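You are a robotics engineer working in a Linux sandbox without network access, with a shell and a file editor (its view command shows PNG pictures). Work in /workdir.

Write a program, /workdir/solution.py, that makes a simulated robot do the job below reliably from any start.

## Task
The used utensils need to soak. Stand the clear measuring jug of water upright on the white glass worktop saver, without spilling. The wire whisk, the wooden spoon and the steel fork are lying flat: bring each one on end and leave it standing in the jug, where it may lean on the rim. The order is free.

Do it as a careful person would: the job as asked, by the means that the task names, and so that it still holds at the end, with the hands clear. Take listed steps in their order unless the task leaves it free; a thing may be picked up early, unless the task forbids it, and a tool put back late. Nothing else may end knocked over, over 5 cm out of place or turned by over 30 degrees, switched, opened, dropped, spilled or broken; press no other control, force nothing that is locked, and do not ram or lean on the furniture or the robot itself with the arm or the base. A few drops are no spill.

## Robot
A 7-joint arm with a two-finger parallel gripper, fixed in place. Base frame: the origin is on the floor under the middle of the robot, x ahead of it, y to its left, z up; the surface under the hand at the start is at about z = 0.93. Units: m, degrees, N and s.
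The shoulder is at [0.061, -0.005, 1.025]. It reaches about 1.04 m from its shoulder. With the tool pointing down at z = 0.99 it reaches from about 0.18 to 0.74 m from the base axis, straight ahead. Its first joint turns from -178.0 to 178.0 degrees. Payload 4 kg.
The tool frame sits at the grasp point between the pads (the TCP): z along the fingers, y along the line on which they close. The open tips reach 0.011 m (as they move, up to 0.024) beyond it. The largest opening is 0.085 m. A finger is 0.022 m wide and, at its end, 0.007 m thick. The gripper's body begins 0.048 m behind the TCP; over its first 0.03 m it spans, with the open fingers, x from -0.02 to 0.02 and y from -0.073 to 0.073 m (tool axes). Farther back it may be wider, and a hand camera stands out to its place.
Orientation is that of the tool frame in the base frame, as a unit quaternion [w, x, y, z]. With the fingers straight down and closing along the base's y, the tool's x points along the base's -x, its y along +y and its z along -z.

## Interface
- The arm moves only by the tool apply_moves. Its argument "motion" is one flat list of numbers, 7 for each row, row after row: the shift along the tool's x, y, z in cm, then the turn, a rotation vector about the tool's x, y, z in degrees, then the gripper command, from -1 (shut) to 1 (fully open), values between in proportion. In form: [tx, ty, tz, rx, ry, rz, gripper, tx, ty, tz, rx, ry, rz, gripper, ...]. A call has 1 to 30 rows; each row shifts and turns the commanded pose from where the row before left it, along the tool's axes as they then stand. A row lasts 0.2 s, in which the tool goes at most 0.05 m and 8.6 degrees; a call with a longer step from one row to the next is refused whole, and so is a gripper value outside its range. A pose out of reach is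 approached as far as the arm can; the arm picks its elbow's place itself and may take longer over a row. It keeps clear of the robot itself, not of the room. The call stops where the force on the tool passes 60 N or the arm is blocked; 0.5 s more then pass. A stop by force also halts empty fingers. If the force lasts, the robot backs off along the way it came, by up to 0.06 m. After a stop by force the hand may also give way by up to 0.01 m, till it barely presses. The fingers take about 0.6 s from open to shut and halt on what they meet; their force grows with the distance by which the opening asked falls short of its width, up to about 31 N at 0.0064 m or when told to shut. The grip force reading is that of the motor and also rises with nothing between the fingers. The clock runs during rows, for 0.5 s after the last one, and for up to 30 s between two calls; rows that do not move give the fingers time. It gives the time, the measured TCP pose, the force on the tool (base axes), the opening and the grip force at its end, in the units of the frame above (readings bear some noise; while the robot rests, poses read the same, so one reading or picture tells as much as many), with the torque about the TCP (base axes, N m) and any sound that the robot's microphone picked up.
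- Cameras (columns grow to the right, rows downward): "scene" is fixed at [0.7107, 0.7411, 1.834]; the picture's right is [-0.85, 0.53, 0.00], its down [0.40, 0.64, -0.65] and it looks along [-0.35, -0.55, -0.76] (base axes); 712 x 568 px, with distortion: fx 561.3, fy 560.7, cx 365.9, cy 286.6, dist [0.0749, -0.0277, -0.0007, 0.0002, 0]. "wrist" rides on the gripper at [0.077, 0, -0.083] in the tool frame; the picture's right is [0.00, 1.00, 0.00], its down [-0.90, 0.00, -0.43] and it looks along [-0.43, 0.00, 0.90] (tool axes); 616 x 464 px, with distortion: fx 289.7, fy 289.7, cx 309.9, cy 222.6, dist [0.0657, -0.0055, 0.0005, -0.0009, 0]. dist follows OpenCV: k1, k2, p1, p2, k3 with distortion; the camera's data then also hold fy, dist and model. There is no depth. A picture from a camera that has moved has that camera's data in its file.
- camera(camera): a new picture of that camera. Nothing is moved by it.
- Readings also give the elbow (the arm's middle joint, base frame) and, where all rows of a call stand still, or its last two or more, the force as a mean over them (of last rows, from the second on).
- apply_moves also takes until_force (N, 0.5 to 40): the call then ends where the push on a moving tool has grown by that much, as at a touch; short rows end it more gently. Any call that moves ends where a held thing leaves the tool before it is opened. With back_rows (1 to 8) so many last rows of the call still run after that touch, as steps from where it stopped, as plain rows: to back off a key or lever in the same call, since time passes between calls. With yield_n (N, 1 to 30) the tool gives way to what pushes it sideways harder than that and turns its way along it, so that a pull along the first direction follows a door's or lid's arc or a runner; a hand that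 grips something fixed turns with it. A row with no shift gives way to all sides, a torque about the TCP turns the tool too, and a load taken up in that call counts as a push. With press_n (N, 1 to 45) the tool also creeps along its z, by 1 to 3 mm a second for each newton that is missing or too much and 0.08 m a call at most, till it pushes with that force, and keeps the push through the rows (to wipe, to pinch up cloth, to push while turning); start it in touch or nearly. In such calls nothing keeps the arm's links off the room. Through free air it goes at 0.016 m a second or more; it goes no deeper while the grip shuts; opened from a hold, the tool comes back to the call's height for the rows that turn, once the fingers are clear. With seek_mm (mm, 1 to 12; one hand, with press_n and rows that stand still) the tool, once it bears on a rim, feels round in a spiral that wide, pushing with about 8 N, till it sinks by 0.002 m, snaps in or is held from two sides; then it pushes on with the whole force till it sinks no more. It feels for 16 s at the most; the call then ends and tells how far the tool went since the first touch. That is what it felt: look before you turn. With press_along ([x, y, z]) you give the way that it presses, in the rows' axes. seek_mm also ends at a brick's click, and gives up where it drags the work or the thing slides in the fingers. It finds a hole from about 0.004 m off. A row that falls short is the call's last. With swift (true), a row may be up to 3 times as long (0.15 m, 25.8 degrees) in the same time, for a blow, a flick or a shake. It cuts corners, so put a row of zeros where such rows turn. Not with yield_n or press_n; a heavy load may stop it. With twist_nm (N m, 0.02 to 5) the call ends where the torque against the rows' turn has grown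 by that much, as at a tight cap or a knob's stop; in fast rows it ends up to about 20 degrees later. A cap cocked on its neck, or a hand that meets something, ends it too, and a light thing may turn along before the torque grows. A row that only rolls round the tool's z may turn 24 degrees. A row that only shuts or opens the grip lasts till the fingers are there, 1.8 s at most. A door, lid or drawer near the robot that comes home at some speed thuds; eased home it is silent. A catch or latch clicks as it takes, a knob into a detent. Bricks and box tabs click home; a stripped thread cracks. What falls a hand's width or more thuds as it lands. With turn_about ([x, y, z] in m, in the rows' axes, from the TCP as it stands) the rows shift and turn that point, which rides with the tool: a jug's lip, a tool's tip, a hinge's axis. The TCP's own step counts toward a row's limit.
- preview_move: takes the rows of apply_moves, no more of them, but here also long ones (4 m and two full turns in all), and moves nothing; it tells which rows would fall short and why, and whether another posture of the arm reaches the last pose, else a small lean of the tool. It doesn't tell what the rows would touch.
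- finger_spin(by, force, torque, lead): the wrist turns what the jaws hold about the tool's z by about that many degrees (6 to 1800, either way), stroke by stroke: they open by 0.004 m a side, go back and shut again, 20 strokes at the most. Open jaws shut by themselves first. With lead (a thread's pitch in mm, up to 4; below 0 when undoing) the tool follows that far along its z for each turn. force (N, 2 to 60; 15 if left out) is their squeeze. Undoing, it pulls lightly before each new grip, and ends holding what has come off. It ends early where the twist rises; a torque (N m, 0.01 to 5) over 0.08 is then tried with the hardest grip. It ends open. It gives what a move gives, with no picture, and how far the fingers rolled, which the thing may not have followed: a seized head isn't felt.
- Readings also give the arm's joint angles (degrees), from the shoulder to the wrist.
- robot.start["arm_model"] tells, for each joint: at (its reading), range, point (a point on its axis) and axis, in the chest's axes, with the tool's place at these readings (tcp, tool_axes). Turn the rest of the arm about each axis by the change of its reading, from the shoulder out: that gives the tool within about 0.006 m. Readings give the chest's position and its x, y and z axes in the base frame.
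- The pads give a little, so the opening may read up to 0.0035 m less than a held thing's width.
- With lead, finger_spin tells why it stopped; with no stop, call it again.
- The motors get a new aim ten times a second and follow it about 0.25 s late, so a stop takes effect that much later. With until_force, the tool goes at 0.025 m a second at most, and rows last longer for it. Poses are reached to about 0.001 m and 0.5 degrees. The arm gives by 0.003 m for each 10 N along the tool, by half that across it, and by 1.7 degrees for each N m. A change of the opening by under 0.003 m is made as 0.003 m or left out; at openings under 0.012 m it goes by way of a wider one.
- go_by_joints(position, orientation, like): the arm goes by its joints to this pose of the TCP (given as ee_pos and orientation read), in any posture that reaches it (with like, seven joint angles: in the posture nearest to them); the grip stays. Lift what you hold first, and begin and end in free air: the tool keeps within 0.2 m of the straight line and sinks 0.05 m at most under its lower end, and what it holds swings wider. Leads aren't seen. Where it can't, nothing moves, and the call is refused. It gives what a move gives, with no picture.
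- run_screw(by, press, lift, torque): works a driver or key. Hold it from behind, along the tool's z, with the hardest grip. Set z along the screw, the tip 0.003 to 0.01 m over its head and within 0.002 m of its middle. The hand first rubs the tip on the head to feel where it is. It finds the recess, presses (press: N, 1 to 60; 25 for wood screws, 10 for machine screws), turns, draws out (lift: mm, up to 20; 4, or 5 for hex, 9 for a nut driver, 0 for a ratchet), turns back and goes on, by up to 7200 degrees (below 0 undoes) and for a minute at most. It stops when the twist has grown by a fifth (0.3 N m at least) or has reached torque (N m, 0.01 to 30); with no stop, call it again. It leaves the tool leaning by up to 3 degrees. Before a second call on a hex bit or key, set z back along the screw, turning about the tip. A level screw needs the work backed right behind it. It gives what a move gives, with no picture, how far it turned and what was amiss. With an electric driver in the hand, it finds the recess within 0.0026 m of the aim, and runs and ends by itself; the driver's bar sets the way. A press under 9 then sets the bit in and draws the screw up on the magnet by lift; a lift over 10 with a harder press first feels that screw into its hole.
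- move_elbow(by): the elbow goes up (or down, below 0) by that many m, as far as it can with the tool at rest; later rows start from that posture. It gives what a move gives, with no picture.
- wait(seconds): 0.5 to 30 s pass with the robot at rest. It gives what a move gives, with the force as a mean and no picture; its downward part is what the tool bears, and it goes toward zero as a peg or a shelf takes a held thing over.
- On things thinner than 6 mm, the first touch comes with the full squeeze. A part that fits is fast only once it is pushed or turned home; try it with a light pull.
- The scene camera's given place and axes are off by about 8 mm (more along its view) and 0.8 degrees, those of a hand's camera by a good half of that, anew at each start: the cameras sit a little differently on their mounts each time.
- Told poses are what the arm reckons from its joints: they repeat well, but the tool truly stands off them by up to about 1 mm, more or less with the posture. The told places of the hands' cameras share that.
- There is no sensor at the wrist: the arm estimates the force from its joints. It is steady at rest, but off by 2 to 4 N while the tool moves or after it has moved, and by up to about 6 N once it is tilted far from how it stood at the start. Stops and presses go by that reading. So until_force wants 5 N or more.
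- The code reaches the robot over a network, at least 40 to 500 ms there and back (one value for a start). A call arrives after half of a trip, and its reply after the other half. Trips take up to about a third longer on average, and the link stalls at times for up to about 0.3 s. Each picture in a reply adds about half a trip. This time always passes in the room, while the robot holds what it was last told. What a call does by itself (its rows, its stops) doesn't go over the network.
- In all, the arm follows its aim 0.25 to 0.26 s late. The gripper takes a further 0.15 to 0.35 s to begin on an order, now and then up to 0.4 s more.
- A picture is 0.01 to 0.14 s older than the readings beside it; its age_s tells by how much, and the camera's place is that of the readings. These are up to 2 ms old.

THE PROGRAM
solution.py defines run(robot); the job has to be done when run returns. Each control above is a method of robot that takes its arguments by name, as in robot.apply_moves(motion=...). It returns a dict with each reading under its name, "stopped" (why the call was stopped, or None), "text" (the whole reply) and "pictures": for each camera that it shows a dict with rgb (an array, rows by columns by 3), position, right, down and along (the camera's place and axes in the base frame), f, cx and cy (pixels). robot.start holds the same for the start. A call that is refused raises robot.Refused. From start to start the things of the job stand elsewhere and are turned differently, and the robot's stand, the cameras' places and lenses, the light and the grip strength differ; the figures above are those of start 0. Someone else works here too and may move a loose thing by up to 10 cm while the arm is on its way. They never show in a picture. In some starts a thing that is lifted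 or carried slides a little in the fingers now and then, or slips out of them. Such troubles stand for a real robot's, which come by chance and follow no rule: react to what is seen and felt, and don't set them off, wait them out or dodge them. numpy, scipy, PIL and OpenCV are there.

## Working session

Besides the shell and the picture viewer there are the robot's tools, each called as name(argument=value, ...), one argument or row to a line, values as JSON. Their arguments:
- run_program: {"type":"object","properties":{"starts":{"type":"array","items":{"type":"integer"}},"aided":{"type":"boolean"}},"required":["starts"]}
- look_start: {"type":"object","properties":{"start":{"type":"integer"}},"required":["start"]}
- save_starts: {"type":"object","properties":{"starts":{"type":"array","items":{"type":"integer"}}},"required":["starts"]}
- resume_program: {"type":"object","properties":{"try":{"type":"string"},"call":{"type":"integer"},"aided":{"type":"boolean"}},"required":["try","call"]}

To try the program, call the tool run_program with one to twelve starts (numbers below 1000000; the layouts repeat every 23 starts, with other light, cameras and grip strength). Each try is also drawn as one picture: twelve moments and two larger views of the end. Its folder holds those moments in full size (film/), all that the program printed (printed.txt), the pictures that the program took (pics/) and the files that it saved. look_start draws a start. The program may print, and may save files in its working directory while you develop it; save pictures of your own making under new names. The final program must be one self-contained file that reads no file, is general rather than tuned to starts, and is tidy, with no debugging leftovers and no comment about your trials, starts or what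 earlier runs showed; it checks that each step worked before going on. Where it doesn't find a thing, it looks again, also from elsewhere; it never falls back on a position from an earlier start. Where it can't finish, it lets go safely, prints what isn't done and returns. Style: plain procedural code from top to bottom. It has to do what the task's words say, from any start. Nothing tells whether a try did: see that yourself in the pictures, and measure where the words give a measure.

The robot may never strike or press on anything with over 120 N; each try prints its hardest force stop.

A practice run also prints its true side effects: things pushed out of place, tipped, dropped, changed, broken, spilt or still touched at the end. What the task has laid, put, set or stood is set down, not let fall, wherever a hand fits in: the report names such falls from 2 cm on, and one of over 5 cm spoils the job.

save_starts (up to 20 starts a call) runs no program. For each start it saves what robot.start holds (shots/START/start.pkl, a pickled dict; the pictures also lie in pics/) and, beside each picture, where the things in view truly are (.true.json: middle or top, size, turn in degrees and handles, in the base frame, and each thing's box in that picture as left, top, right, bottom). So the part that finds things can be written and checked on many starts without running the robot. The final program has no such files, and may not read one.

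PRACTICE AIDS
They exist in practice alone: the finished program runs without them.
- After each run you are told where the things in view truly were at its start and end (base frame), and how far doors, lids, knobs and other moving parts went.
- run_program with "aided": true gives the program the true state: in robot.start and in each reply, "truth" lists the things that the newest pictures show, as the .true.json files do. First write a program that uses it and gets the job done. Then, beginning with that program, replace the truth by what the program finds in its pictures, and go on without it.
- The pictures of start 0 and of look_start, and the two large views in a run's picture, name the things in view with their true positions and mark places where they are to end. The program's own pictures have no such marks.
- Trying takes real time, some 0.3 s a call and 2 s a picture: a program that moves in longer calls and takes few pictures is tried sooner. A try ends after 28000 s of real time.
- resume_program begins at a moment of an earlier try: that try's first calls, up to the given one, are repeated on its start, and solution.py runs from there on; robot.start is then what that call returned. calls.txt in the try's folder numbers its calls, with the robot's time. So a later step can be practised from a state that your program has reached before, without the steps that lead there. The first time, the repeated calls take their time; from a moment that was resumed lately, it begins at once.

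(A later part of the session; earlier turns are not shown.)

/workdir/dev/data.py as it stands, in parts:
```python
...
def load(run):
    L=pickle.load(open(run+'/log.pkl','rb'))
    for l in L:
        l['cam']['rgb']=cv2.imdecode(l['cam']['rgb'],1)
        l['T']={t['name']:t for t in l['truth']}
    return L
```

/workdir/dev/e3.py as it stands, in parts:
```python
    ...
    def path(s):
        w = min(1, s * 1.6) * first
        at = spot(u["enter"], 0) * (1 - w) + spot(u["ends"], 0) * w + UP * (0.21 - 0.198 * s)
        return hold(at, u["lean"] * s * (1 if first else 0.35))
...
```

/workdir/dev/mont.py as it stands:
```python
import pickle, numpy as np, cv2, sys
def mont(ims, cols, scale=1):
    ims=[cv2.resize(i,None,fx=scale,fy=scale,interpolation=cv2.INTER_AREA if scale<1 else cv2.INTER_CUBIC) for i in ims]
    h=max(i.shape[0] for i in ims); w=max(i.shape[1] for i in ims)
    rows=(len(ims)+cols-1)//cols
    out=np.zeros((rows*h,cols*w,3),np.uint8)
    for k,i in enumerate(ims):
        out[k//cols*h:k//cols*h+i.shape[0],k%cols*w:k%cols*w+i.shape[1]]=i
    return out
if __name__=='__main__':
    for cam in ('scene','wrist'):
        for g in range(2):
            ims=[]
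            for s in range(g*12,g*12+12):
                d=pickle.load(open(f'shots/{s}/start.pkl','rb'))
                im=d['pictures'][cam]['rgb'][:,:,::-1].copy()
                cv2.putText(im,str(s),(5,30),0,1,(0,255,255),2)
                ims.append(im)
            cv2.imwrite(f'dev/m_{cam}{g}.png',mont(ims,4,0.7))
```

```bash
cd /workdir; cat dev/e3.py; echo ------; cat dev/see1.py; echo ------; cat dev/data.py; echo -----; cat dev/vis.py; echo ----; cat dev/lay.py
```

```text
import pickle
LOG = []
def things():
    return {t["name"]: t for t in state["truth"]}
def snap(tag, cam="wrist"):
    r = state["robot"].camera(camera=cam)
    state["truth"] = r["truth"]
    c = dict(r["pictures"][cam]); c["rgb"] = cv2.imencode(".png", c["rgb"])[1]
    LOG.append(dict(tag=tag, cam=c, truth=r["truth"], pose=pose(), opening=state["reading"]["opening"], which=cam))
    return c
def brief(tag):
    r = state["reading"]
    print(tag, np.round(r["ee_pos"], 3), "F", r["contact_force"], "open", r["opening"], "q", np.round(r["joint angles"]).astype(int), (r["stopped"] or "")[:60])
def must(ok, tag):
    if not ok: brief("!! " + tag)
    return ok
def report(tag, jug, names=("fork", "wooden spoon", "whisk")):
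    T = {t["name"]: t for t in state["reading"]["truth"]}
    out = "%s F%s" % (tag, state["reading"]["contact_force"])
    Q = turn(UP, -azimuth(jug))
    for n in names:
        if n not in T: continue
        t = T[n]; c = Q @ (np.array(t["centre"]) - jug)
        if np.hypot(*c[:2]) > 0.2: continue
        out += " | %s r%.0f a%.0f z%.0f" % (n[:2], np.hypot(*c[:2]) * 1000, bearing(c), c[2] * 1000)
        if n != "fork":
            h = Q @ (np.array(t["handles"][0]) - jug) - c
            out += " lean%.0f to%.0f" % (np.degrees(np.arctan2(np.hypot(*h[:2]), h[2])), bearing(h))
        else: out += " ft%s" % (np.round((np.array(t["foot_top_z"]) - jug[2]) * 1000).astype(int))
    if "measuring jug" in T:
        t = T["measuring jug"]; c = np.array(t["centre"]) - 0.0145 * heading(t["yaw"]) - jug
        out += " | jug %s %s" % (np.round(c[:2] * 1000).astype(int), t["tilt"])
    print(out)

UT = {
 "wooden spoon": dict(grasp=-0.065, fetch=(-0.11, 0.03), foot=(0.150, 0.008), slope=0.0, ball=0.0, width=0.013, come=-12, side=-10, enter=(0.015, -10), ends=(0.029, -10), lean=7.5, sag=1.0),
 "fork": dict(grasp=-0.073, fetch=(-0.05, 0.02), foot=(0.095, 0.0005), slope=0.0, ball=0.0, width=0.010, come=-60, side=120, enter=(0.018, 120), ends=(0.031, 120), lean=6.0, sag=1.0),
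 "whisk": dict(grasp=-0.085, fetch=(-0.10, -0.04), foot=(0.100, 0.027), slope=4.0, ball=0.0445, width=0.020, come=-36, side=54, enter=(0.008, -126), ends=(0.010, -126), lean=26.0, sag=0.5)}

def true_pose(name):
    t = things()[name]
    return level(np.array(t["centre"]), WORKTOP), t["yaw"]

def grasp_pose(c, yaw, at, opening):
    g = c + heading(yaw) * at + UP * 0.024
    R = downward(g, yaw + 180)
    corners = np.array([[x, y, z] for x in (-0.011, 0.011) for y, z in ((opening / 2 + 0.005, 0.023), (0.01, 0.024))])
    depth = max((corners * [1, s, 1] @ -R[2]).max() for s in (1, -1))
    return g + UP * (depth - 0.024) - level(R[:, 2], 0) * 0.02, R

def pick(name, at):
    u = UT[name]
    c, yaw = true_pose(name)
    fingers(0.085)
    for k in range(4):
        g, R = grasp_pose(c, yaw, at, u["width"] + 0.022)
        hp = level(g, 1.09)
        must(swing(hp, downward(hp, yaw + 180)), "hover"); snap("high " + name)
        if name not in things(): snap("s", "scene")
        c, yaw = true_pose(name)
        g, R = grasp_pose(c, yaw, at, u["width"] + 0.022)
        must(move(g + UP * 0.035, downward(g + UP * 0.035, yaw + 180), step=0.025), "low"); snap("low " + name)
        if name not in things(): snap("s", "scene")
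        c2, yaw2 = true_pose(name)
        if np.linalg.norm(c2 - c) < 0.005: break
        print("MOVED", name, c2 - c); c, yaw = c2, yaw2
        move(level(pose()[0], 1.06))
    state["grip"] = (u["width"] + 0.022) / 0.085 * 2 - 1
    follow([pose()] * 3)
    must(move(g, R, step=0.004, until_force=9), "descent")
    fingers(0); brief("shut " + name); snap("shut " + name)
    p, R = pose()
    a = heading(yaw)
    held = dict(foot=R.T @ (c + a * u["foot"][0] + UP * u["foot"][1] - p), axis=R.T @ (-a * np.cos(np.radians(u["slope"])) - UP * np.sin(np.radians(u["slope"]))), centre=R.T @ (np.array(things().get(name, dict(centre=c))["centre"]) - p))
    return held if holding() else None

def fetch(name):
    c, yaw = true_pose(name)
    at = min(UT[name]["fetch"], key=lambda s: radius(c + heading(yaw) * s))
    if not pick(name, at): return
    p, R = pose()
    others = [true_pose(n) for n in UT if n != name and n in state["lying"]] if False else []
    g = c + heading(yaw) * UT[name]["grasp"]; d = unit(level(state["jug0"] - g, 0))
    s = next(s for s in np.arange(0, 0.5, 0.005) if radius(g + d * s) < 0.65)
    to = level(p + d * s, WORKTOP + 0.0245)
    R1 = downward(to, yaw + 180)
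    move(p + UP * 0.012 - heading(azimuth(p)) * 0.01, step=0.005); move(to + UP * 0.012, R1, step=0.015); move(to, R1, step=0.003, until_force=9)
    fingers(0.032); move(level(to, 1.06)); brief("fetched"); snap("s", "scene")

def inhand(name, held, tag):
    T = {t["name"]: t for t in state["reading"]["truth"]}
    if name not in T: return
    p, R = pose(); t = T[name]
    if np.linalg.norm(R.T @ (np.array(t["centre"]) - p) - held["centre"]) > 0.003: print(" ", tag, "in hand d(mm)", np.round((R.T @ (np.array(t["centre"]) - p) - held["centre"]) * 1000, 1), "open", state["reading"]["opening"])

def stand(name, held, jug):
    u = UT[name]; az = azimuth(jug)
    sag = turn([0, 1, 0], u["sag"])
    foot, axis = sag @ held["foot"], sag @ held["axis"]
    def hold(at, lean):
        R = axes(tip_over(heading(az + u["side"]), lean) @ UP, heading(az + u["come"])) @ axes(axis, [0, 0, 1]).T
        return at - R @ foot, R
    def spot(where, z):
        return jug + heading(az + where[1]) * where[0] + UP * (0.004 + u["ball"] + z)
    p, R = pose()
    a = az + 33; hs = heading(a - 45)
    L = -foot[0] + u["ball"]
    up = polar(azimuth(p), min(radius(p), 0.60), 1.08)
    t = polar_terms(p, R)
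    for k, (q, Q) in enumerate(((p + UP * 0.02 - heading(azimuth(p)) * 0.008, R), (up, downward(up, bearing(R[:, 0]))), (polar(a, 0.48, 1.08), axes(heading(a + t[3]), -UP)), (polar(a, 0.48, 1.08), axes(hs, -UP)), (polar(a, 0.48, jug[2] + 0.2 + L), axes(UP, hs)))):
        ok = swing(q, Q, step=0.03 if k else 0.008)
        if not holding():
            brief("LOST %d" % k); swing(polar(a, 0.46, 1.15), axes(hs, -UP)); return False
        must(ok, "carry %d" % k)
        if k == 1: snap("lifted " + name)
        pass
    snap("staged " + name); snap("staged " + name, "scene"); follow([pose()]); inhand(name, held, "staged")
    q, Q = hold(spot(u["enter"], 0.21), 0)
    must(swing(q - heading(az + u["come"]) * 0.08, Q, step=0.03), "near"); must(move(q, Q, step=0.02), "over")
    if not holding():
        brief("LOST over"); return False
    inhand(name, held, "over")
    first = 0.0 if u["ball"] else 1.0
    def path(s):
        w = min(1, s * 1.6) * first
        at = spot(u["enter"], 0) * (1 - w) + spot(u["ends"], 0) * w + UP * (0.21 - 0.198 * s)
        return hold(at, u["lean"] * s * (1 if first else 0.35))
    must(travel(path, step=0.007, until_force=8), "enter")
    p, R = pose()
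    touched = not move(p - UP * 0.024, step=0.0015, until_force=7)
    z = (pose()[0] + pose()[1] @ foot - spot(u["ends"], 0))[2]
    report("touch %s %.1fmm" % (touched, z * 1000), jug); inhand(name, held, "touch")
    move(pose()[0] + UP * 0.003, step=0.002)
    if not first:
        p, R = pose(); at0 = p + R @ foot; at1 = level(spot(u["ends"], 0), at0[2] - 0.002)
        must(travel(lambda s: hold(at0 + (at1 - at0) * s, u["lean"] * (0.35 + 0.65 * s)), step=0.008, until_force=8), "lean")
    fingers(0.085 if u["ball"] else 0.04); report("open", jug)
    p, R = pose()
    must(move(p - R[:, 2] * 0.05 + UP * 0.005, step=0.006, until_force=8), "away")
    move(p - R[:, 2] * 0.05 + UP * 0.08 - heading(az + u["come"]) * 0.10, step=0.03)
    must(swing(polar(a, 0.46, 1.22), axes(hs, -UP)), "back")
    return True

def look_jug(jug, tag):
    state["grip"] = 1.0
    e = heading(azimuth(jug))
    must(swing(*view_pose(jug - e * 0.19 + UP * 0.42, jug + UP * 0.07, e)), "look"); snap(tag); follow([pose()])

def true_jug():
    t = things()["measuring jug"]
    return level(np.array(t["centre"]) - 0.0145 * heading(t["yaw"]), t["foot_top_z"][0]), t["yaw"]

def place_jug(saver):
    c, hy = true_jug(); az = azimuth(c); e = heading(az); state["jug0"] = c
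    fingers(0.085)
    must(swing(*view_pose(c + UP * 0.36 - e * 0.03, c, e)), "jugtop"); snap("jug top")
    for k in range(3):
        c, hy = true_jug()
        rad = heading(hy + 125)
        x = np.cross(UP, rad)
        R = axes(x if x @ e > 0 else -x, -UP - rad * 0.1); z = R[:, 2]
        g = c + rad * 0.0575 + UP * 0.145 + z * 0.012
        must(swing(g - z * 0.045, R), "jug above"); snap("jug low")
        if np.linalg.norm(true_jug()[0] - c) < 0.004: break
        print("MOVED jug", true_jug()[0] - c)
    fingers(0.04)
    must(move(g, R, step=0.005, until_force=8), "jug descent")
    fingers(0); brief("jug shut")
    goal = level(saver, WORKTOP); goal -= heading(azimuth(goal)) * max(0, radius(goal) - 0.68)
    Q = turn(UP, azimuth(goal) + 178 - hy - 125)
    g2, R2 = goal + Q @ (g - c), Q @ R
    ok = move(g + UP * 0.022, R, step=0.005) and swing(g2 + UP * 0.022, R2, step=0.015, turn_step=4)
    brief("jug over %s" % ok)
    if not holding():
        fingers(0.04); move(pose()[0] + UP * 0.08); snap("s", "scene"); return False
    move(g2 - UP * 0.004, R2, step=0.002, until_force=7)
    fingers(0.04)
    move(g2 - R2[:, 2] * 0.06 + UP * 0.007, R2, step=0.015)
    move(g2 - R2[:, 2] * 0.06 + UP * 0.05 - heading(azimuth(goal)) * 0.15, R2)
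    look_jug(goal + UP * 0.007, "jug placed")
    print("jug off goal", np.round((true_jug()[0] - goal) * 1000), "yaw", wrap(true_jug()[1] - azimuth(goal)))
    return True

def job(robot):
    state.update(robot=robot, reading=robot.start, grip=1.0, truth=robot.start["truth"])
    go_home(60)
    for k, a in enumerate((60, 25, -10, -45)):
        if k: swing(*survey_pose(a))
        snap("survey")
    snap("s", "scene")
    saver = np.array(things()["glass worktop saver"]["centre"]); az = azimuth(saver)
    for r, z, top in ((0.42, 1.33, 80), (0.42, 1.33, -80)):
        must(swing(*view_pose(polar(az, r, z), polar(az, radius(saver) - 0.12, WORKTOP), heading(az + top))), "calib"); snap("calib")
    go_home(az); snap("calib"); snap("s", "scene")
    for k in range(3):
        if place_jug(saver): break
    for name in UT:
        for k in range(4):
            jug = level(true_jug()[0], SAVER_TOP)
            snap("s", "scene")
            c, yaw = true_pose(name)
            if slant_of(grasp_pose(c, yaw, UT[name]["grasp"], 0.03)[1]) > 2.5:
                swing(*survey_pose(azimuth(jug) + 33)); fetch(name)
            else: swing(*survey_pose(azimuth(jug) + 33))
            held = pick(name, UT[name]["grasp"])
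            done = held and stand(name, held, jug)
            if not held: move(level(pose()[0], 1.06)); swing(*survey_pose(azimuth(jug) + 33))
            if abs(state["reading"]["joint angles"][2]) > 25 or abs(state["reading"]["joint angles"][4]) > 60: go_home(azimuth(jug) + 20)
            look_jug(jug, "after " + name); report("after", jug)
            if done: break
    state["reading"] = robot.wait(seconds=8); report("end", jug)

def run(robot):
    try: job(robot)
    finally: pickle.dump(LOG, open("log.pkl", "wb"))
------


# ---------------------------------------------------------------- pictures

def camera_frame(picture, mount):
    """Place and axes of the wrist camera, corrected by the shift and turn of its mount."""
    R = np.column_stack([picture["right"], picture["down"], picture["along"]])
    return picture["position"] + R @ mount[:3], R @ Rot.from_rotvec(mount[3:6]).as_matrix()


def project(picture, points, mount=None):
    origin, R = camera_frame(picture, state["mount"] if mount is None else mount)
    d = (points - origin) @ R
    depth = np.maximum(d[..., 2], 0.01)
    x, y = np.clip(d[..., 0] / depth, -2, 2), np.clip(d[..., 1] / depth, -2, 2)
    k1, k2, p1, p2, k3 = picture["dist"]
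    r2 = x * x + y * y
    gain = 1 + r2 * (k1 + r2 * (k2 + r2 * k3))
    return np.stack([picture["cx"] + picture["f"] * (x * gain + 2 * p1 * x * y + p2 * (r2 + 2 * x * x)),
                     picture["cy"] + picture["fy"] * (y * gain + 2 * p2 * x * y + p1 * (r2 + 2 * y * y))], -1)


def sample(image, pixels):
    return cv2.remap(image, pixels.astype(np.float32), None, cv2.INTER_LINEAR)


def prepared(picture, p, R, opening):
    """A wrist picture with its grain level and a mask of the pixels that the hand leaves free."""
    picture = dict(picture)
    colour = cv2.GaussianBlur(picture["rgb"].astype(np.float32), (0, 0), 0.7)
    free = np.zeros(colour.shape[:2], np.uint8)
    free[3:-3, 3:-3] = 1
    half, tip = opening / 2, 0.024 - 0.013 * (opening / 0.085) ** 3
    boxes = (((-0.015, 0.015), (half - 0.004, half + 0.014), (tip - 0.045, tip + 0.003)),
             ((-0.022, 0.022), (half - 0.004, 0.078), (-0.06, tip - 0.036)))
    for xs, ys, zs in boxes:
        for side in (1, -1):
            corners = np.array([[x, y * side, z] for x in xs for y in ys for z in zs])
            pixels = project(picture, p + corners @ R.T, np.zeros(6))
            cv2.fillConvexPoly(free, cv2.convexHull(pixels.astype(np.int32)), 0)
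    picture.update(colour=colour, free=free.astype(np.float32))
    return picture


def calibrate(pictures, saver):
    """Fit the camera's mount and the saver's place to the saver's edges in several pictures."""
    run = np.linspace(-0.88, 0.88, 40)[:, None]
    sides = [(np.array(n), np.array([-n[1], n[0], 0])) for n in ([1, 0, 0], [0, 1, 0], [-1, 0, 0], [0, -1, 0])]
    outline = np.vstack([(n + t * run) * SAVER_HALF for n, t in sides])
    outward = np.vstack([n + 0 * run for n, t in sides])
    prior = np.array([0.005, 0.005, 0.008, 0.008, 0.008, 0.008, 1, 1, 1, 0.5])

    def edge(picture, v, shift=(0, 0, 0)):
        Q = turn(UP, saver[1] + np.degrees(v[8]))
        points = level(saver[0], SAVER_TOP) + [v[6], v[7], 0] + (outline + shift) @ Q.T
        facing = np.sum((picture["position"] - points) * (outward @ Q.T), 1) > 0
        return project(picture, points - np.outer(facing, UP) * SIDE, v[:6])

    v = np.zeros(10)
    for span in (14, 4, 2.5):
        offsets = np.arange(-span, span + 0.01, 0.25)
        marks = []
        for picture in pictures:
            pixels = edge(picture, v)
            tangent = edge(picture, v, np.cross(UP, outward) * 0.001) - pixels
            normal = tangent[:, ::-1] * [1, -1] / np.maximum(np.linalg.norm(tangent, axis=1, keepdims=True), 1e-9)
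            normal *= np.sign(np.sum(normal * (edge(picture, v, outward * 0.001) - pixels), 1))[:, None]
            lines = pixels[:, None] + offsets[:, None] * normal[:, None]
            grey = picture["colour"].mean(2)
            drop = sample(grey, lines - normal[:, None]) - sample(grey, lines + normal[:, None])
            weight = np.maximum(drop - 0.7 * drop.max(1, keepdims=True), 0) + 1e-9
            found = pixels + normal * (weight @ offsets / weight.sum(1))[:, None]
            good = (drop.max(1) > 25) & (sample(picture["free"], lines).min(1) > 0.99)
            marks.append((picture, found, normal, good))

        def misfit(v):
            gaps = [(np.sum((found - edge(picture, v)) * normal, 1) - v[9])[good] for picture, found, normal, good in marks]
            return np.concatenate(gaps + [v / prior * 0.5])
        fit = least_squares(misfit, v, x_scale=np.minimum(prior, 0.01), loss="soft_l1" if span > 5 else "cauchy", f_scale=0.4)
        v = fit.x
    return v, fit.fun
------
import pickle,glob,cv2,numpy as np
def runs(pat='runs/*'): return sorted(f[:-8] for f in glob.glob('/workdir/'+pat+'/log.pkl'))
def load(run):
    L=pickle.load(open(run+'/log.pkl','rb'))
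    for l in L:
        l['cam']['rgb']=cv2.imdecode(l['cam']['rgb'],1)
        l['T']={t['name']:t for t in l['truth']}
    return L
-----
import json, cv2, numpy as np
def load(f):
    c=json.load(open(f[:-4]+'.json'))
    c={k:(np.array(v) if isinstance(v,list) else v) for k,v in c.items()}
    c['rgb']=cv2.imread(f)[:,:,::-1].copy(); return c
def project(c,P):
    d=np.asarray(P,float)-c['position']
    z=d@c['along']; x=d@c['right']/z; y=d@c['down']/z
    k1,k2,p1,p2,k3=c['dist']; r=x*x+y*y; g=1+r*(k1+r*(k2+r*k3))
    return np.stack([c['cx']+c['f']*(x*g+2*p1*x*y+p2*(r+2*x*x)), c['cy']+c['fy']*(y*g+p1*(r+2*y*y)+2*p2*x*y)],-1)
def patch(c,o,a,b,ra,rb,res):
    A=np.arange(ra[0],ra[1],res);B=np.arange(rb[0],rb[1],res)
    P=np.array(o)+A[None,:,None]*np.array(a)+B[:,None,None]*np.array(b)
    uv=project(c,P).astype(np.float32)
    im=cv2.remap(c['rgb'],uv[...,0],uv[...,1],cv2.INTER_CUBIC)[:,:,::-1]
    im=np.ascontiguousarray((255*(im/255.)**0.7).astype(np.uint8))
    for k in range(int(np.ceil(ra[0]*100)),int(ra[1]*100)+1):
        x=int(round((k/100-ra[0])/res)); cv2.line(im,(x,0),(x,14 if k%5==0 else 7),(0,255,255))
        if k%2==0: cv2.putText(im,str(k),(x-6,28),0,0.4,(0,255,255))
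    for k in range(int(np.ceil(rb[0]*100)),int(rb[1]*100)+1):
        y=int(round((k/100-rb[0])/res)); cv2.line(im,(0,y),(14 if k%5==0 else 7,y),(0,255,255)); cv2.putText(im,str(k),(16,y+4),0,0.4,(0,255,255))
    return im
def hd(d): return np.array([np.cos(np.radians(d)),np.sin(np.radians(d)),0])
----
import json,numpy as np,pickle
def things(s):
    T={}
    for c in('wrist','scene'):
        d=json.load(open(f'shots/{s}/pics/000_{c}.true.json'))
        for t in (d if isinstance(d,list) else d.get('things',d)): T[t['name']]=t
    return T
def hd(d): return np.array([np.cos(np.radians(d)),np.sin(np.radians(d)),0])
w=lambda a:(a+180)%360-180
if __name__=='__main__':
  for s in range(23):
    T=things(s); o='%2d'%s
    for n,at in(('wooden spoon',-.065),('fork',-.067),('whisk',-.085),('measuring jug',-.0145),('glass worktop saver',0)):
        if n not in T: o+=' | %s ?'%n[:2]; continue
        t=T[n]; g=np.array(t['centre'])+at*hd(t['yaw'])-[.06,0,0]; a=np.degrees(np.arctan2(g[1],g[0]))
        o+=' | %s r%.2f a%4.0f y%4.0f'%(n[:2],np.hypot(*g[:2]),a,w(t['yaw']+(180 if at<-.05 else 0)-a))
    print(o)
  print(sorted({n for s in range(23) for n in things(s)}))
```

```bash
cd /workdir; cat dev/showlog.py; python3 - <<'E'
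import sys; sys.path.insert(0,'dev')
import data
L=data.load('runs/016_start9')
for k,l in enumerate(L): print(k,l['tag'],l['which'],np.round(l['pose'][0],2) if False else '', end='; ')
E
python3 dev/showlog.py runs/016_start9 0,1,2,3,5,6 1.0; python3 dev/lay.py
```

```text
import sys,pickle,cv2,numpy as np; sys.path.insert(0,'dev')
from mont import mont
L=pickle.load(open(sys.argv[1]+'/log.pkl','rb'))
if len(sys.argv)==2: print([(k,l['tag']) for k,l in enumerate(L)])
else:
    ims=[]
    for k in map(int,sys.argv[2].split(',')):
        im=cv2.imdecode(L[k]['cam']['rgb'],1)[:,:,::-1].copy(); cv2.putText(im,'%d %s'%(k,L[k]['tag']),(5,20),0,.6,(0,255,255),2); ims.append(im)
    cv2.imwrite('dev/a.png',mont(ims,3,float(sys.argv[3]) if len(sys.argv)>3 else 1))
0 survey wrist ; 1 survey wrist ; 2 survey wrist ; 3 survey wrist ; 4 s scene ; 5 calib wrist ; 6 calib wrist ; 7 calib wrist ; 8 s scene ; 9 jug top wrist ; 10 jug low wrist ; 11 jug placed wrist ; 12 s scene ; 13 high wooden spoon wrist ; 14 low wooden spoon wrist ; 15 high wooden spoon wrist ; 16 low wooden spoon wrist ; 17 shut wooden spoon wrist ; 18 lifted wooden spoon wrist ; 19 staged wooden spoon wrist ; 20 staged wooden spoon scene ; 21 after wooden spoon wrist ; 22 s scene ; 23 high fork wrist ; 24 low fork wrist ; 25 shut fork wrist ; 26 s scene ; 27 high fork wrist ; 28 low fork wrist ; 29 shut fork wrist ; 30 lifted fork wrist ; 31 after fork wrist ; 32 s scene ; 33 high fork wrist ; 34 low fork wrist ; 35 shut fork wrist ; 36 lifted fork wrist ; 37 staged fork wrist ; 38 staged fork scene ; 39 after fork wrist ; 40 s scene ; 41 high whisk wrist ; 42 low whisk wrist ; 43 shut whisk wrist ; 44 lifted whisk wrist ; 45 staged whisk wrist ; 46 staged whisk scene ; 47 after whisk wrist ;  0 | wo r0.43 a  48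 y 132 | fo r0.62 a  59 y -63 | wh r0.18 a   4 y -95 | me r0.35 a  -1 y  87 | gl r0.65 a -20 y-159
 1 | wo r0.57 a  38 y -38 | fo r0.70 a  63 y -38 | wh r0.37 a  16 y 174 | me r0.24 a -18 y  67 | gl r0.65 a -20 y-159
 2 | wo r0.50 a  53 y-156 | fo r0.56 a  41 y  57 | wh r0.31 a   6 y -97 | me r0.48 a -17 y-170 | gl r0.73 a -14 y-165
 3 | wo r0.51 a  20 y -37 | fo r0.44 a  53 y 179 | wh r0.48 a   8 y  -3 | me r0.39 a -19 y -11 | gl r0.70 a -19 y-160
 4 | wo r0.61 a  35 y -19 | fo r0.54 a  54 y-179 | wh r0.48 a  19 y 175 | me r0.39 a -13 y 106 | gl r0.74 a -18 y-161
 5 | wo r0.61 a  32 y -29 | fo r0.73 a  51 y  23 | wh r0.46 a  19 y -40 | me r0.37 a -37 y 145 | gl r0.68 a -15 y-164
 6 | wo r0.67 a  25 y -27 | fo r0.73 a  39 y   5 | wh r0.48 a  20 y  -4 | me r0.39 a -15 y-116 | gl r0.72 a -16 y  16
 7 | wo r0.47 a  42 y -24 | fo r0.58 a  72 y  34 | wh r0.50 a  18 y -18 | me r0.28 a -18 y-170 | gl r0.61 a -15 y   8
 8 | wo r0.66 a  40 y -35 | fo r0.70 a  56 y -29 | wh r0.47 a  39 y  93 | me r0.37 a -13 y -32 | gl r0.67 a -11 y-168
 9 | wo r0.57 a  40 y   8 | fo r0.71 a  43 y -41 | wh r0.30 a  23 y 159 | me r0.40 a -44 y  54 | gl r0.65 a -20 y-159
10 | wo r0.64 a  32 y -27 | fo r0.68 a  44 y -78 | wh r0.38 a  33 y 155 | me r0.26 a  10 y-100 | gl r0.60 a -13 y-164
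11 | wo r0.48 a  36 y 130 | fo r0.63 a  66 y 116 | wh r0.48 a  10 y  -8 | me r0.37 a -20 y -51 | gl r0.70 a -19 y-160
12 | wo r0.55 a  41 y -21 | fo r0.60 a  57 y 103 | wh r0.47 a  28 y 149 | me r0.33 a  -9 y -34 | gl r0.68 a -15 y-164
13 | wo r0.43 a  53 y 118 | fo r0.60 a  54 y 104 | wh r0.32 a  24 y 173 | me r0.31 a -22 y 147 | gl r0.68 a -15 y-164
14 | wo r0.49 a  42 y 134 | fo r0.75 a  45 y  22 | wh r0.43 a  14 y-175 | me r0.38 a -24 y   7 | gl r0.73 a -14 y-165
15 | wo r0.52 a  40 y -22 | fo r0.72 a  45 y -51 | wh r0.31 a  26 y 171 | me r0.40 a -15 y 166 | gl r0.68 a -15 y-164
16 | wo r0.47 a  50 y-154 | fo r0.62 a  47 y-156 | wh r0.53 a  18 y-111 | me r0.38 a -24 y 162 | gl r0.73 a -14 y-165
17 | wo r0.49 a  46 y 139 | fo r0.69 a  43 y -75 | wh r0.33 a  30 y 167 | me r0.33 a  -4 y 104 | gl r0.68 a -15 y-164
18 | wo r0.70 a  40 y  -1 | fo r0.47 a  61 y-157 | wh r0.46 a  33 y 146 | me r0.38 a -31 y-110 | gl r0.68 a -15 y-164
19 | wo r0.50 a  35 y -47 | fo r0.68 a  48 y -50 | wh r0.34 a  25 y 152 | me r0.40 a -22 y 109 | gl r0.68 a -15 y-164
20 | wo r0.45 a  48 y 147 | fo r0.61 a  60 y  90 | wh r0.38 a  37 y 140 | me r0.31 a   1 y-106 | gl r0.67 a  -5 y   3
21 | wo r0.41 a  -8 y 138 | fo r0.53 a   9 y 133 | wh r0.29 a -21 y 158 | me r0.37 a -79 y-160 | gl r0.71 a -63 y-161
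22 | wo r0.61 a  30 y -37 | fo r0.49 a  59 y 156 | wh r0.56 a  21 y -21 | me r0.38 a   6 y-130 | gl r0.68 a -15 y-164
['fork', 'glass worktop saver', 'lower microwave door', 'measuring jug', 'upper microwave door', 'whisk', 'wooden spoon']
```

View /workdir/dev/a.png

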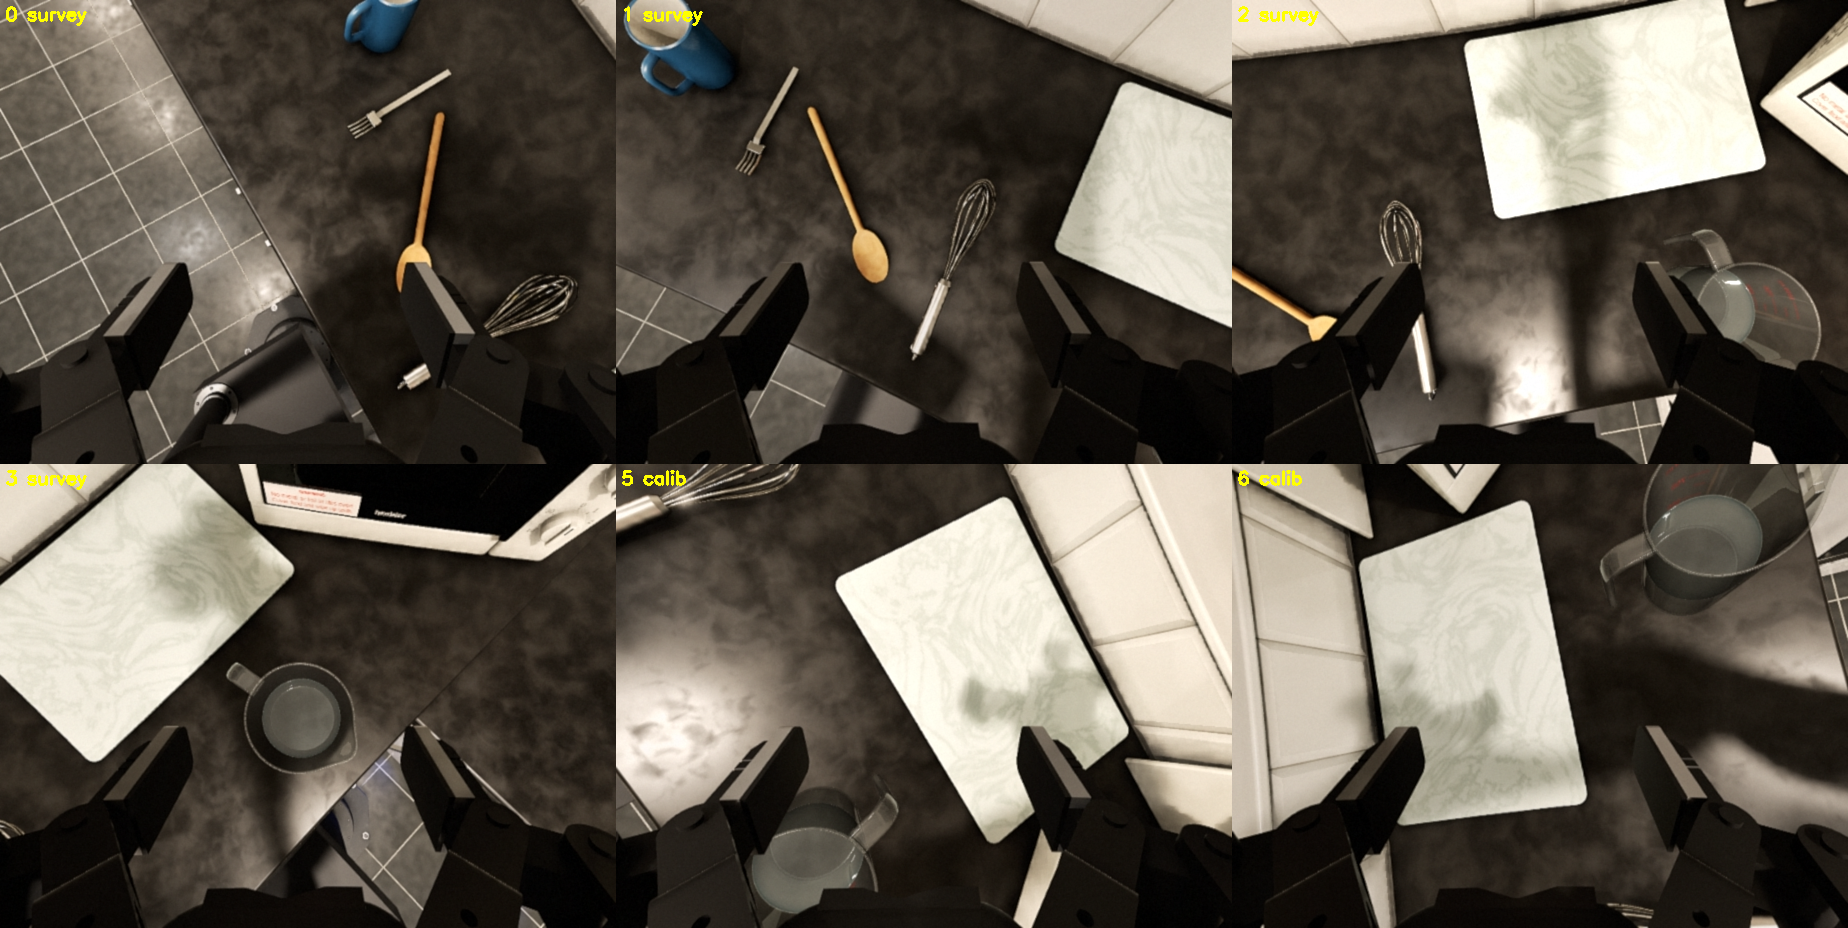

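```bash
cd /workdir; python3 dev/showlog.py runs/016_start9 15,16,17,23,24,27,28,41,42,9,10,11 0.8
```

```text
(no output)
```

View /workdir/dev/a.png

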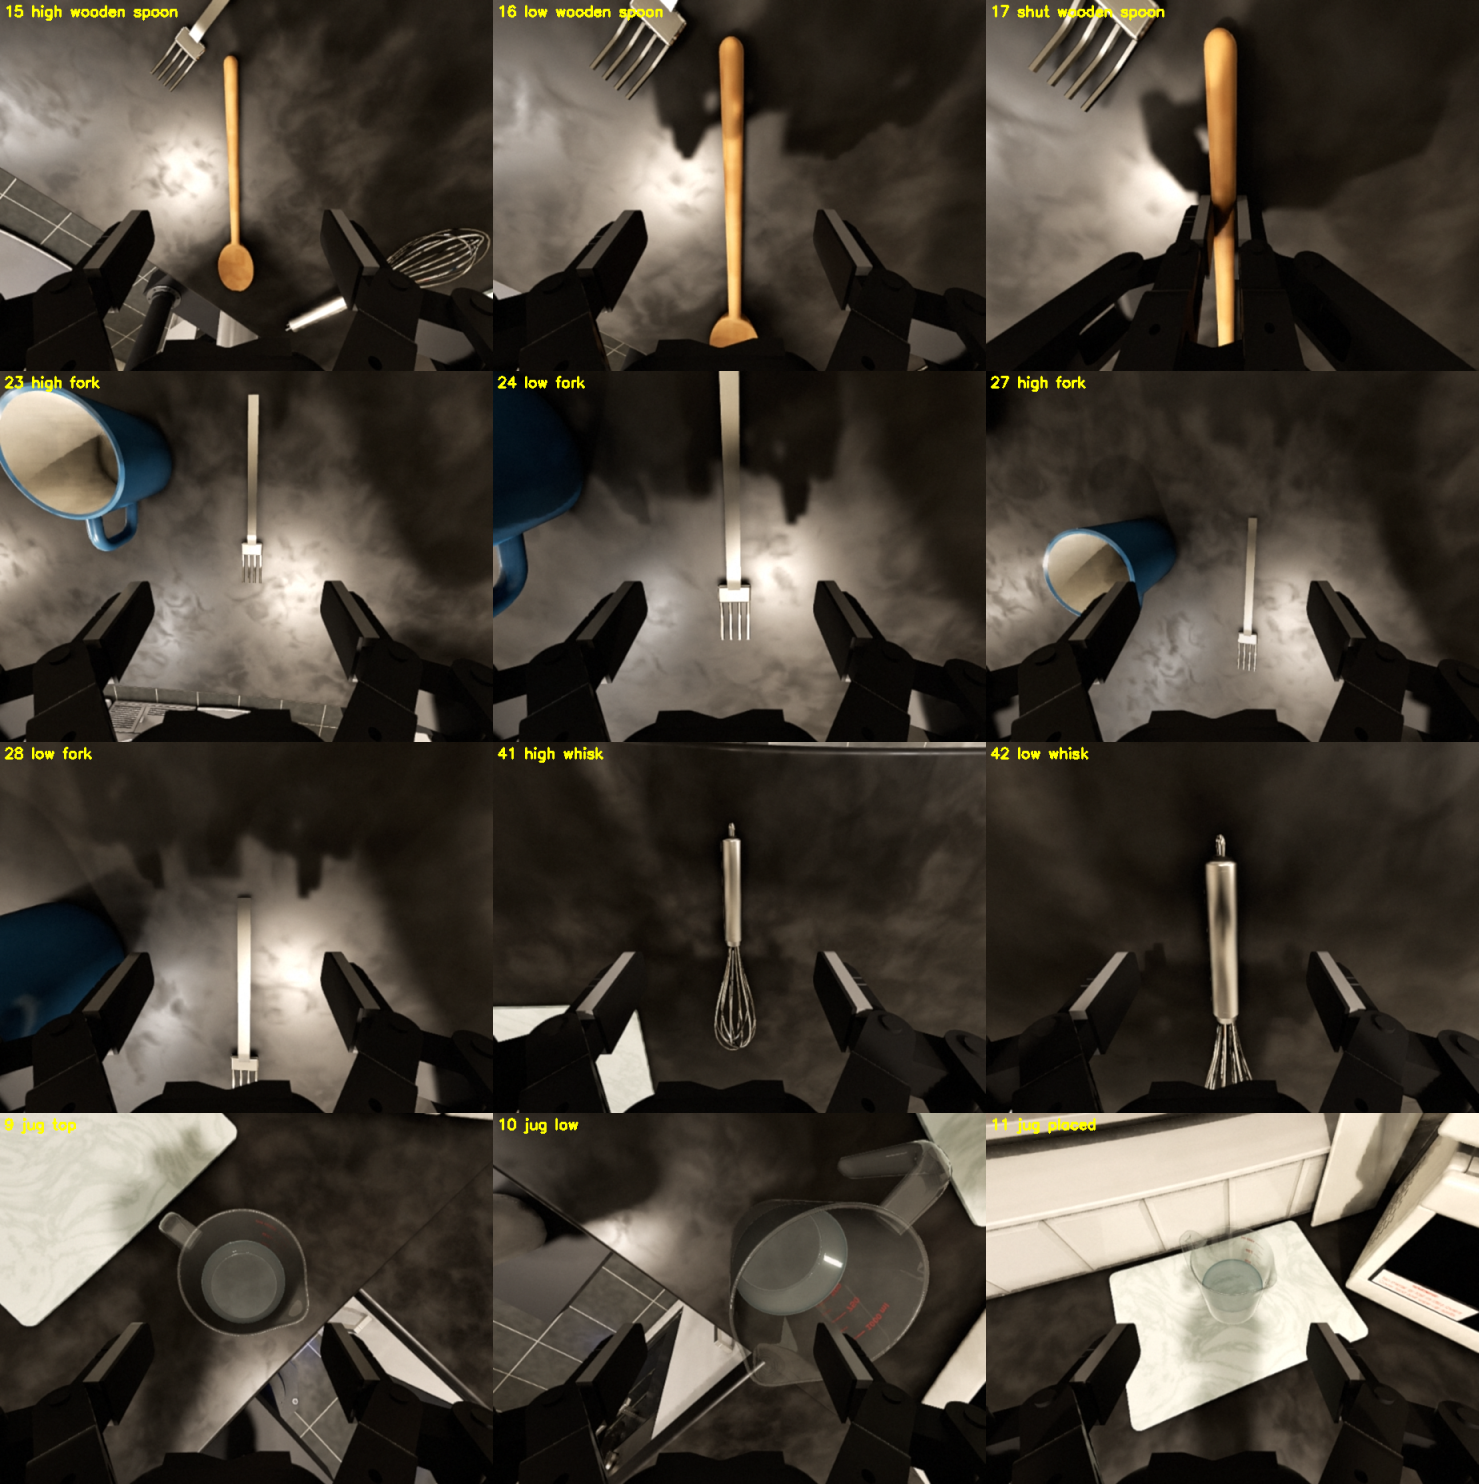

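```bash
cd /workdir; cat dev/t2.py | head -40; python3 - <<'E'
import sys; sys.path.insert(0,'dev')
import data
L=data.load('runs/016_start9')
for n,t in L[4]['T'].items(): print(t)
E
```

```text
import sys; sys.path.insert(0,'/workdir/dev')
from data import *
from mont import mont
exec(open('/workdir/dev/core.py').read()); exec(open('/workdir/dev/see1.py').read().replace('return v, fit.fun','return v, marks, edge'))
SAVER_HALF=np.array([.15,.215,0]); SIDE=.0035
ims=[]
for run in runs():
    L=load(run)
    P=[prepared(l['cam'],*l['pose'],l['opening']) for l in L if l['tag'] in('survey','calib')]
    t=[l['T']['glass worktop saver'] for l in L if 'glass worktop saver' in l['T']][0]
    v,marks,edge=calibrate(P,(np.array(t['centre']),t['yaw']))
    print(run, t['centre'], t['yaw'])
    for pic,found,normal,good in marks:
        r=np.sum((found-edge(pic,v))*normal,1)-v[9]
        if good.sum(): print('  age',pic['age_s'],[(int(good[k*40:k*40+40].sum()),round(float(np.median(r[k*40:k*40+40][good[k*40:k*40+40]])),2) if good[k*40:k*40+40].any() else 0) for k in range(4)])
        if '21' in run[-2:] and good.sum()>20:
            im=pic['rgb'][:,:,::-1].copy(); im[pic['free']==0]//=2; im[pic['free']==0,2]+=60
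            for q,g,e in zip(found,good,r):
                if g: cv2.circle(im,tuple(q.round().astype(int)),2,(0,255,0) if abs(e)<.6 else (0,0,255),-1)
            ims.append(im)
cv2.imwrite('dev/a.png',mont(ims,3,.8))
{'name': 'measuring jug', 'centre': [0.359, -0.275, 1.002], 'size': [0.173, 0.12, 0.145], 'yaw': 10.0, 'tilt': 0, 'foot_top_z': [0.93, 1.075], 'handles': [[0.438, -0.26, 1.01]]}
{'name': 'glass worktop saver', 'centre': [0.668, -0.225, 0.933], 'size': [0.3, 0.43, 0.007], 'yaw': -179.0, 'tilt': 0, 'foot_top_z': [0.93, 0.937]}
{'name': 'whisk', 'centre': [0.42, 0.121, 0.957], 'size': [0.289, 0.056, 0.053], 'yaw': 2.0, 'tilt': 0, 'foot_top_z': [0.93, 0.983], 'handles': [[0.34, 0.116, 0.944]]}
{'name': 'wooden spoon', 'centre': [0.457, 0.319, 0.938], 'size': [0.299, 0.048, 0.016], 'yaw': -132.0, 'tilt': 0, 'foot_top_z': [0.93, 0.946], 'handles': [[0.497, 0.363, 0.936]]}
{'name': 'fork', 'centre': [0.513, 0.479, 0.935], 'size': [0.19, 0.024, 0.011], 'yaw': -178.0, 'tilt': 0, 'foot_top_z': [0.93, 0.941]}
{'name': 'upper microwave door', 'centre': [0.514, -0.566, 1.314], 'handles': [[0.355, -0.637, 1.319]], 'moves': 'turns', 'axis': [0.0, 0.0, -1.0], 'pivot': [0.669, -0.465, 1.182], 'now': 0.0, 'shut_open': [0.0, 100.0]}
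{'name': 'lower microwave door', 'centre': [0.475, -0.564, 1.062], 'handles': [[0.322, -0.647, 1.067]], 'moves': 'turns', 'axis': [0.0, 0.0, -1.0], 'pivot': [0.621, -0.449, 0.93], 'now': 0.0, 'shut_open': [0.0, 100.0]}
{'name': 'lower microwave power dial', 'centre': [0.28, -0.68, 1.11], 'handles': [[0.278, -0.677, 1.11]], 'moves': 'turns', 'axis': [0.59, -0.81, 0.0], 'pivot': [0.285, -0.688, 1.11], 'now': 180.0, 'shut_open': [0.0, 180.0]}
```

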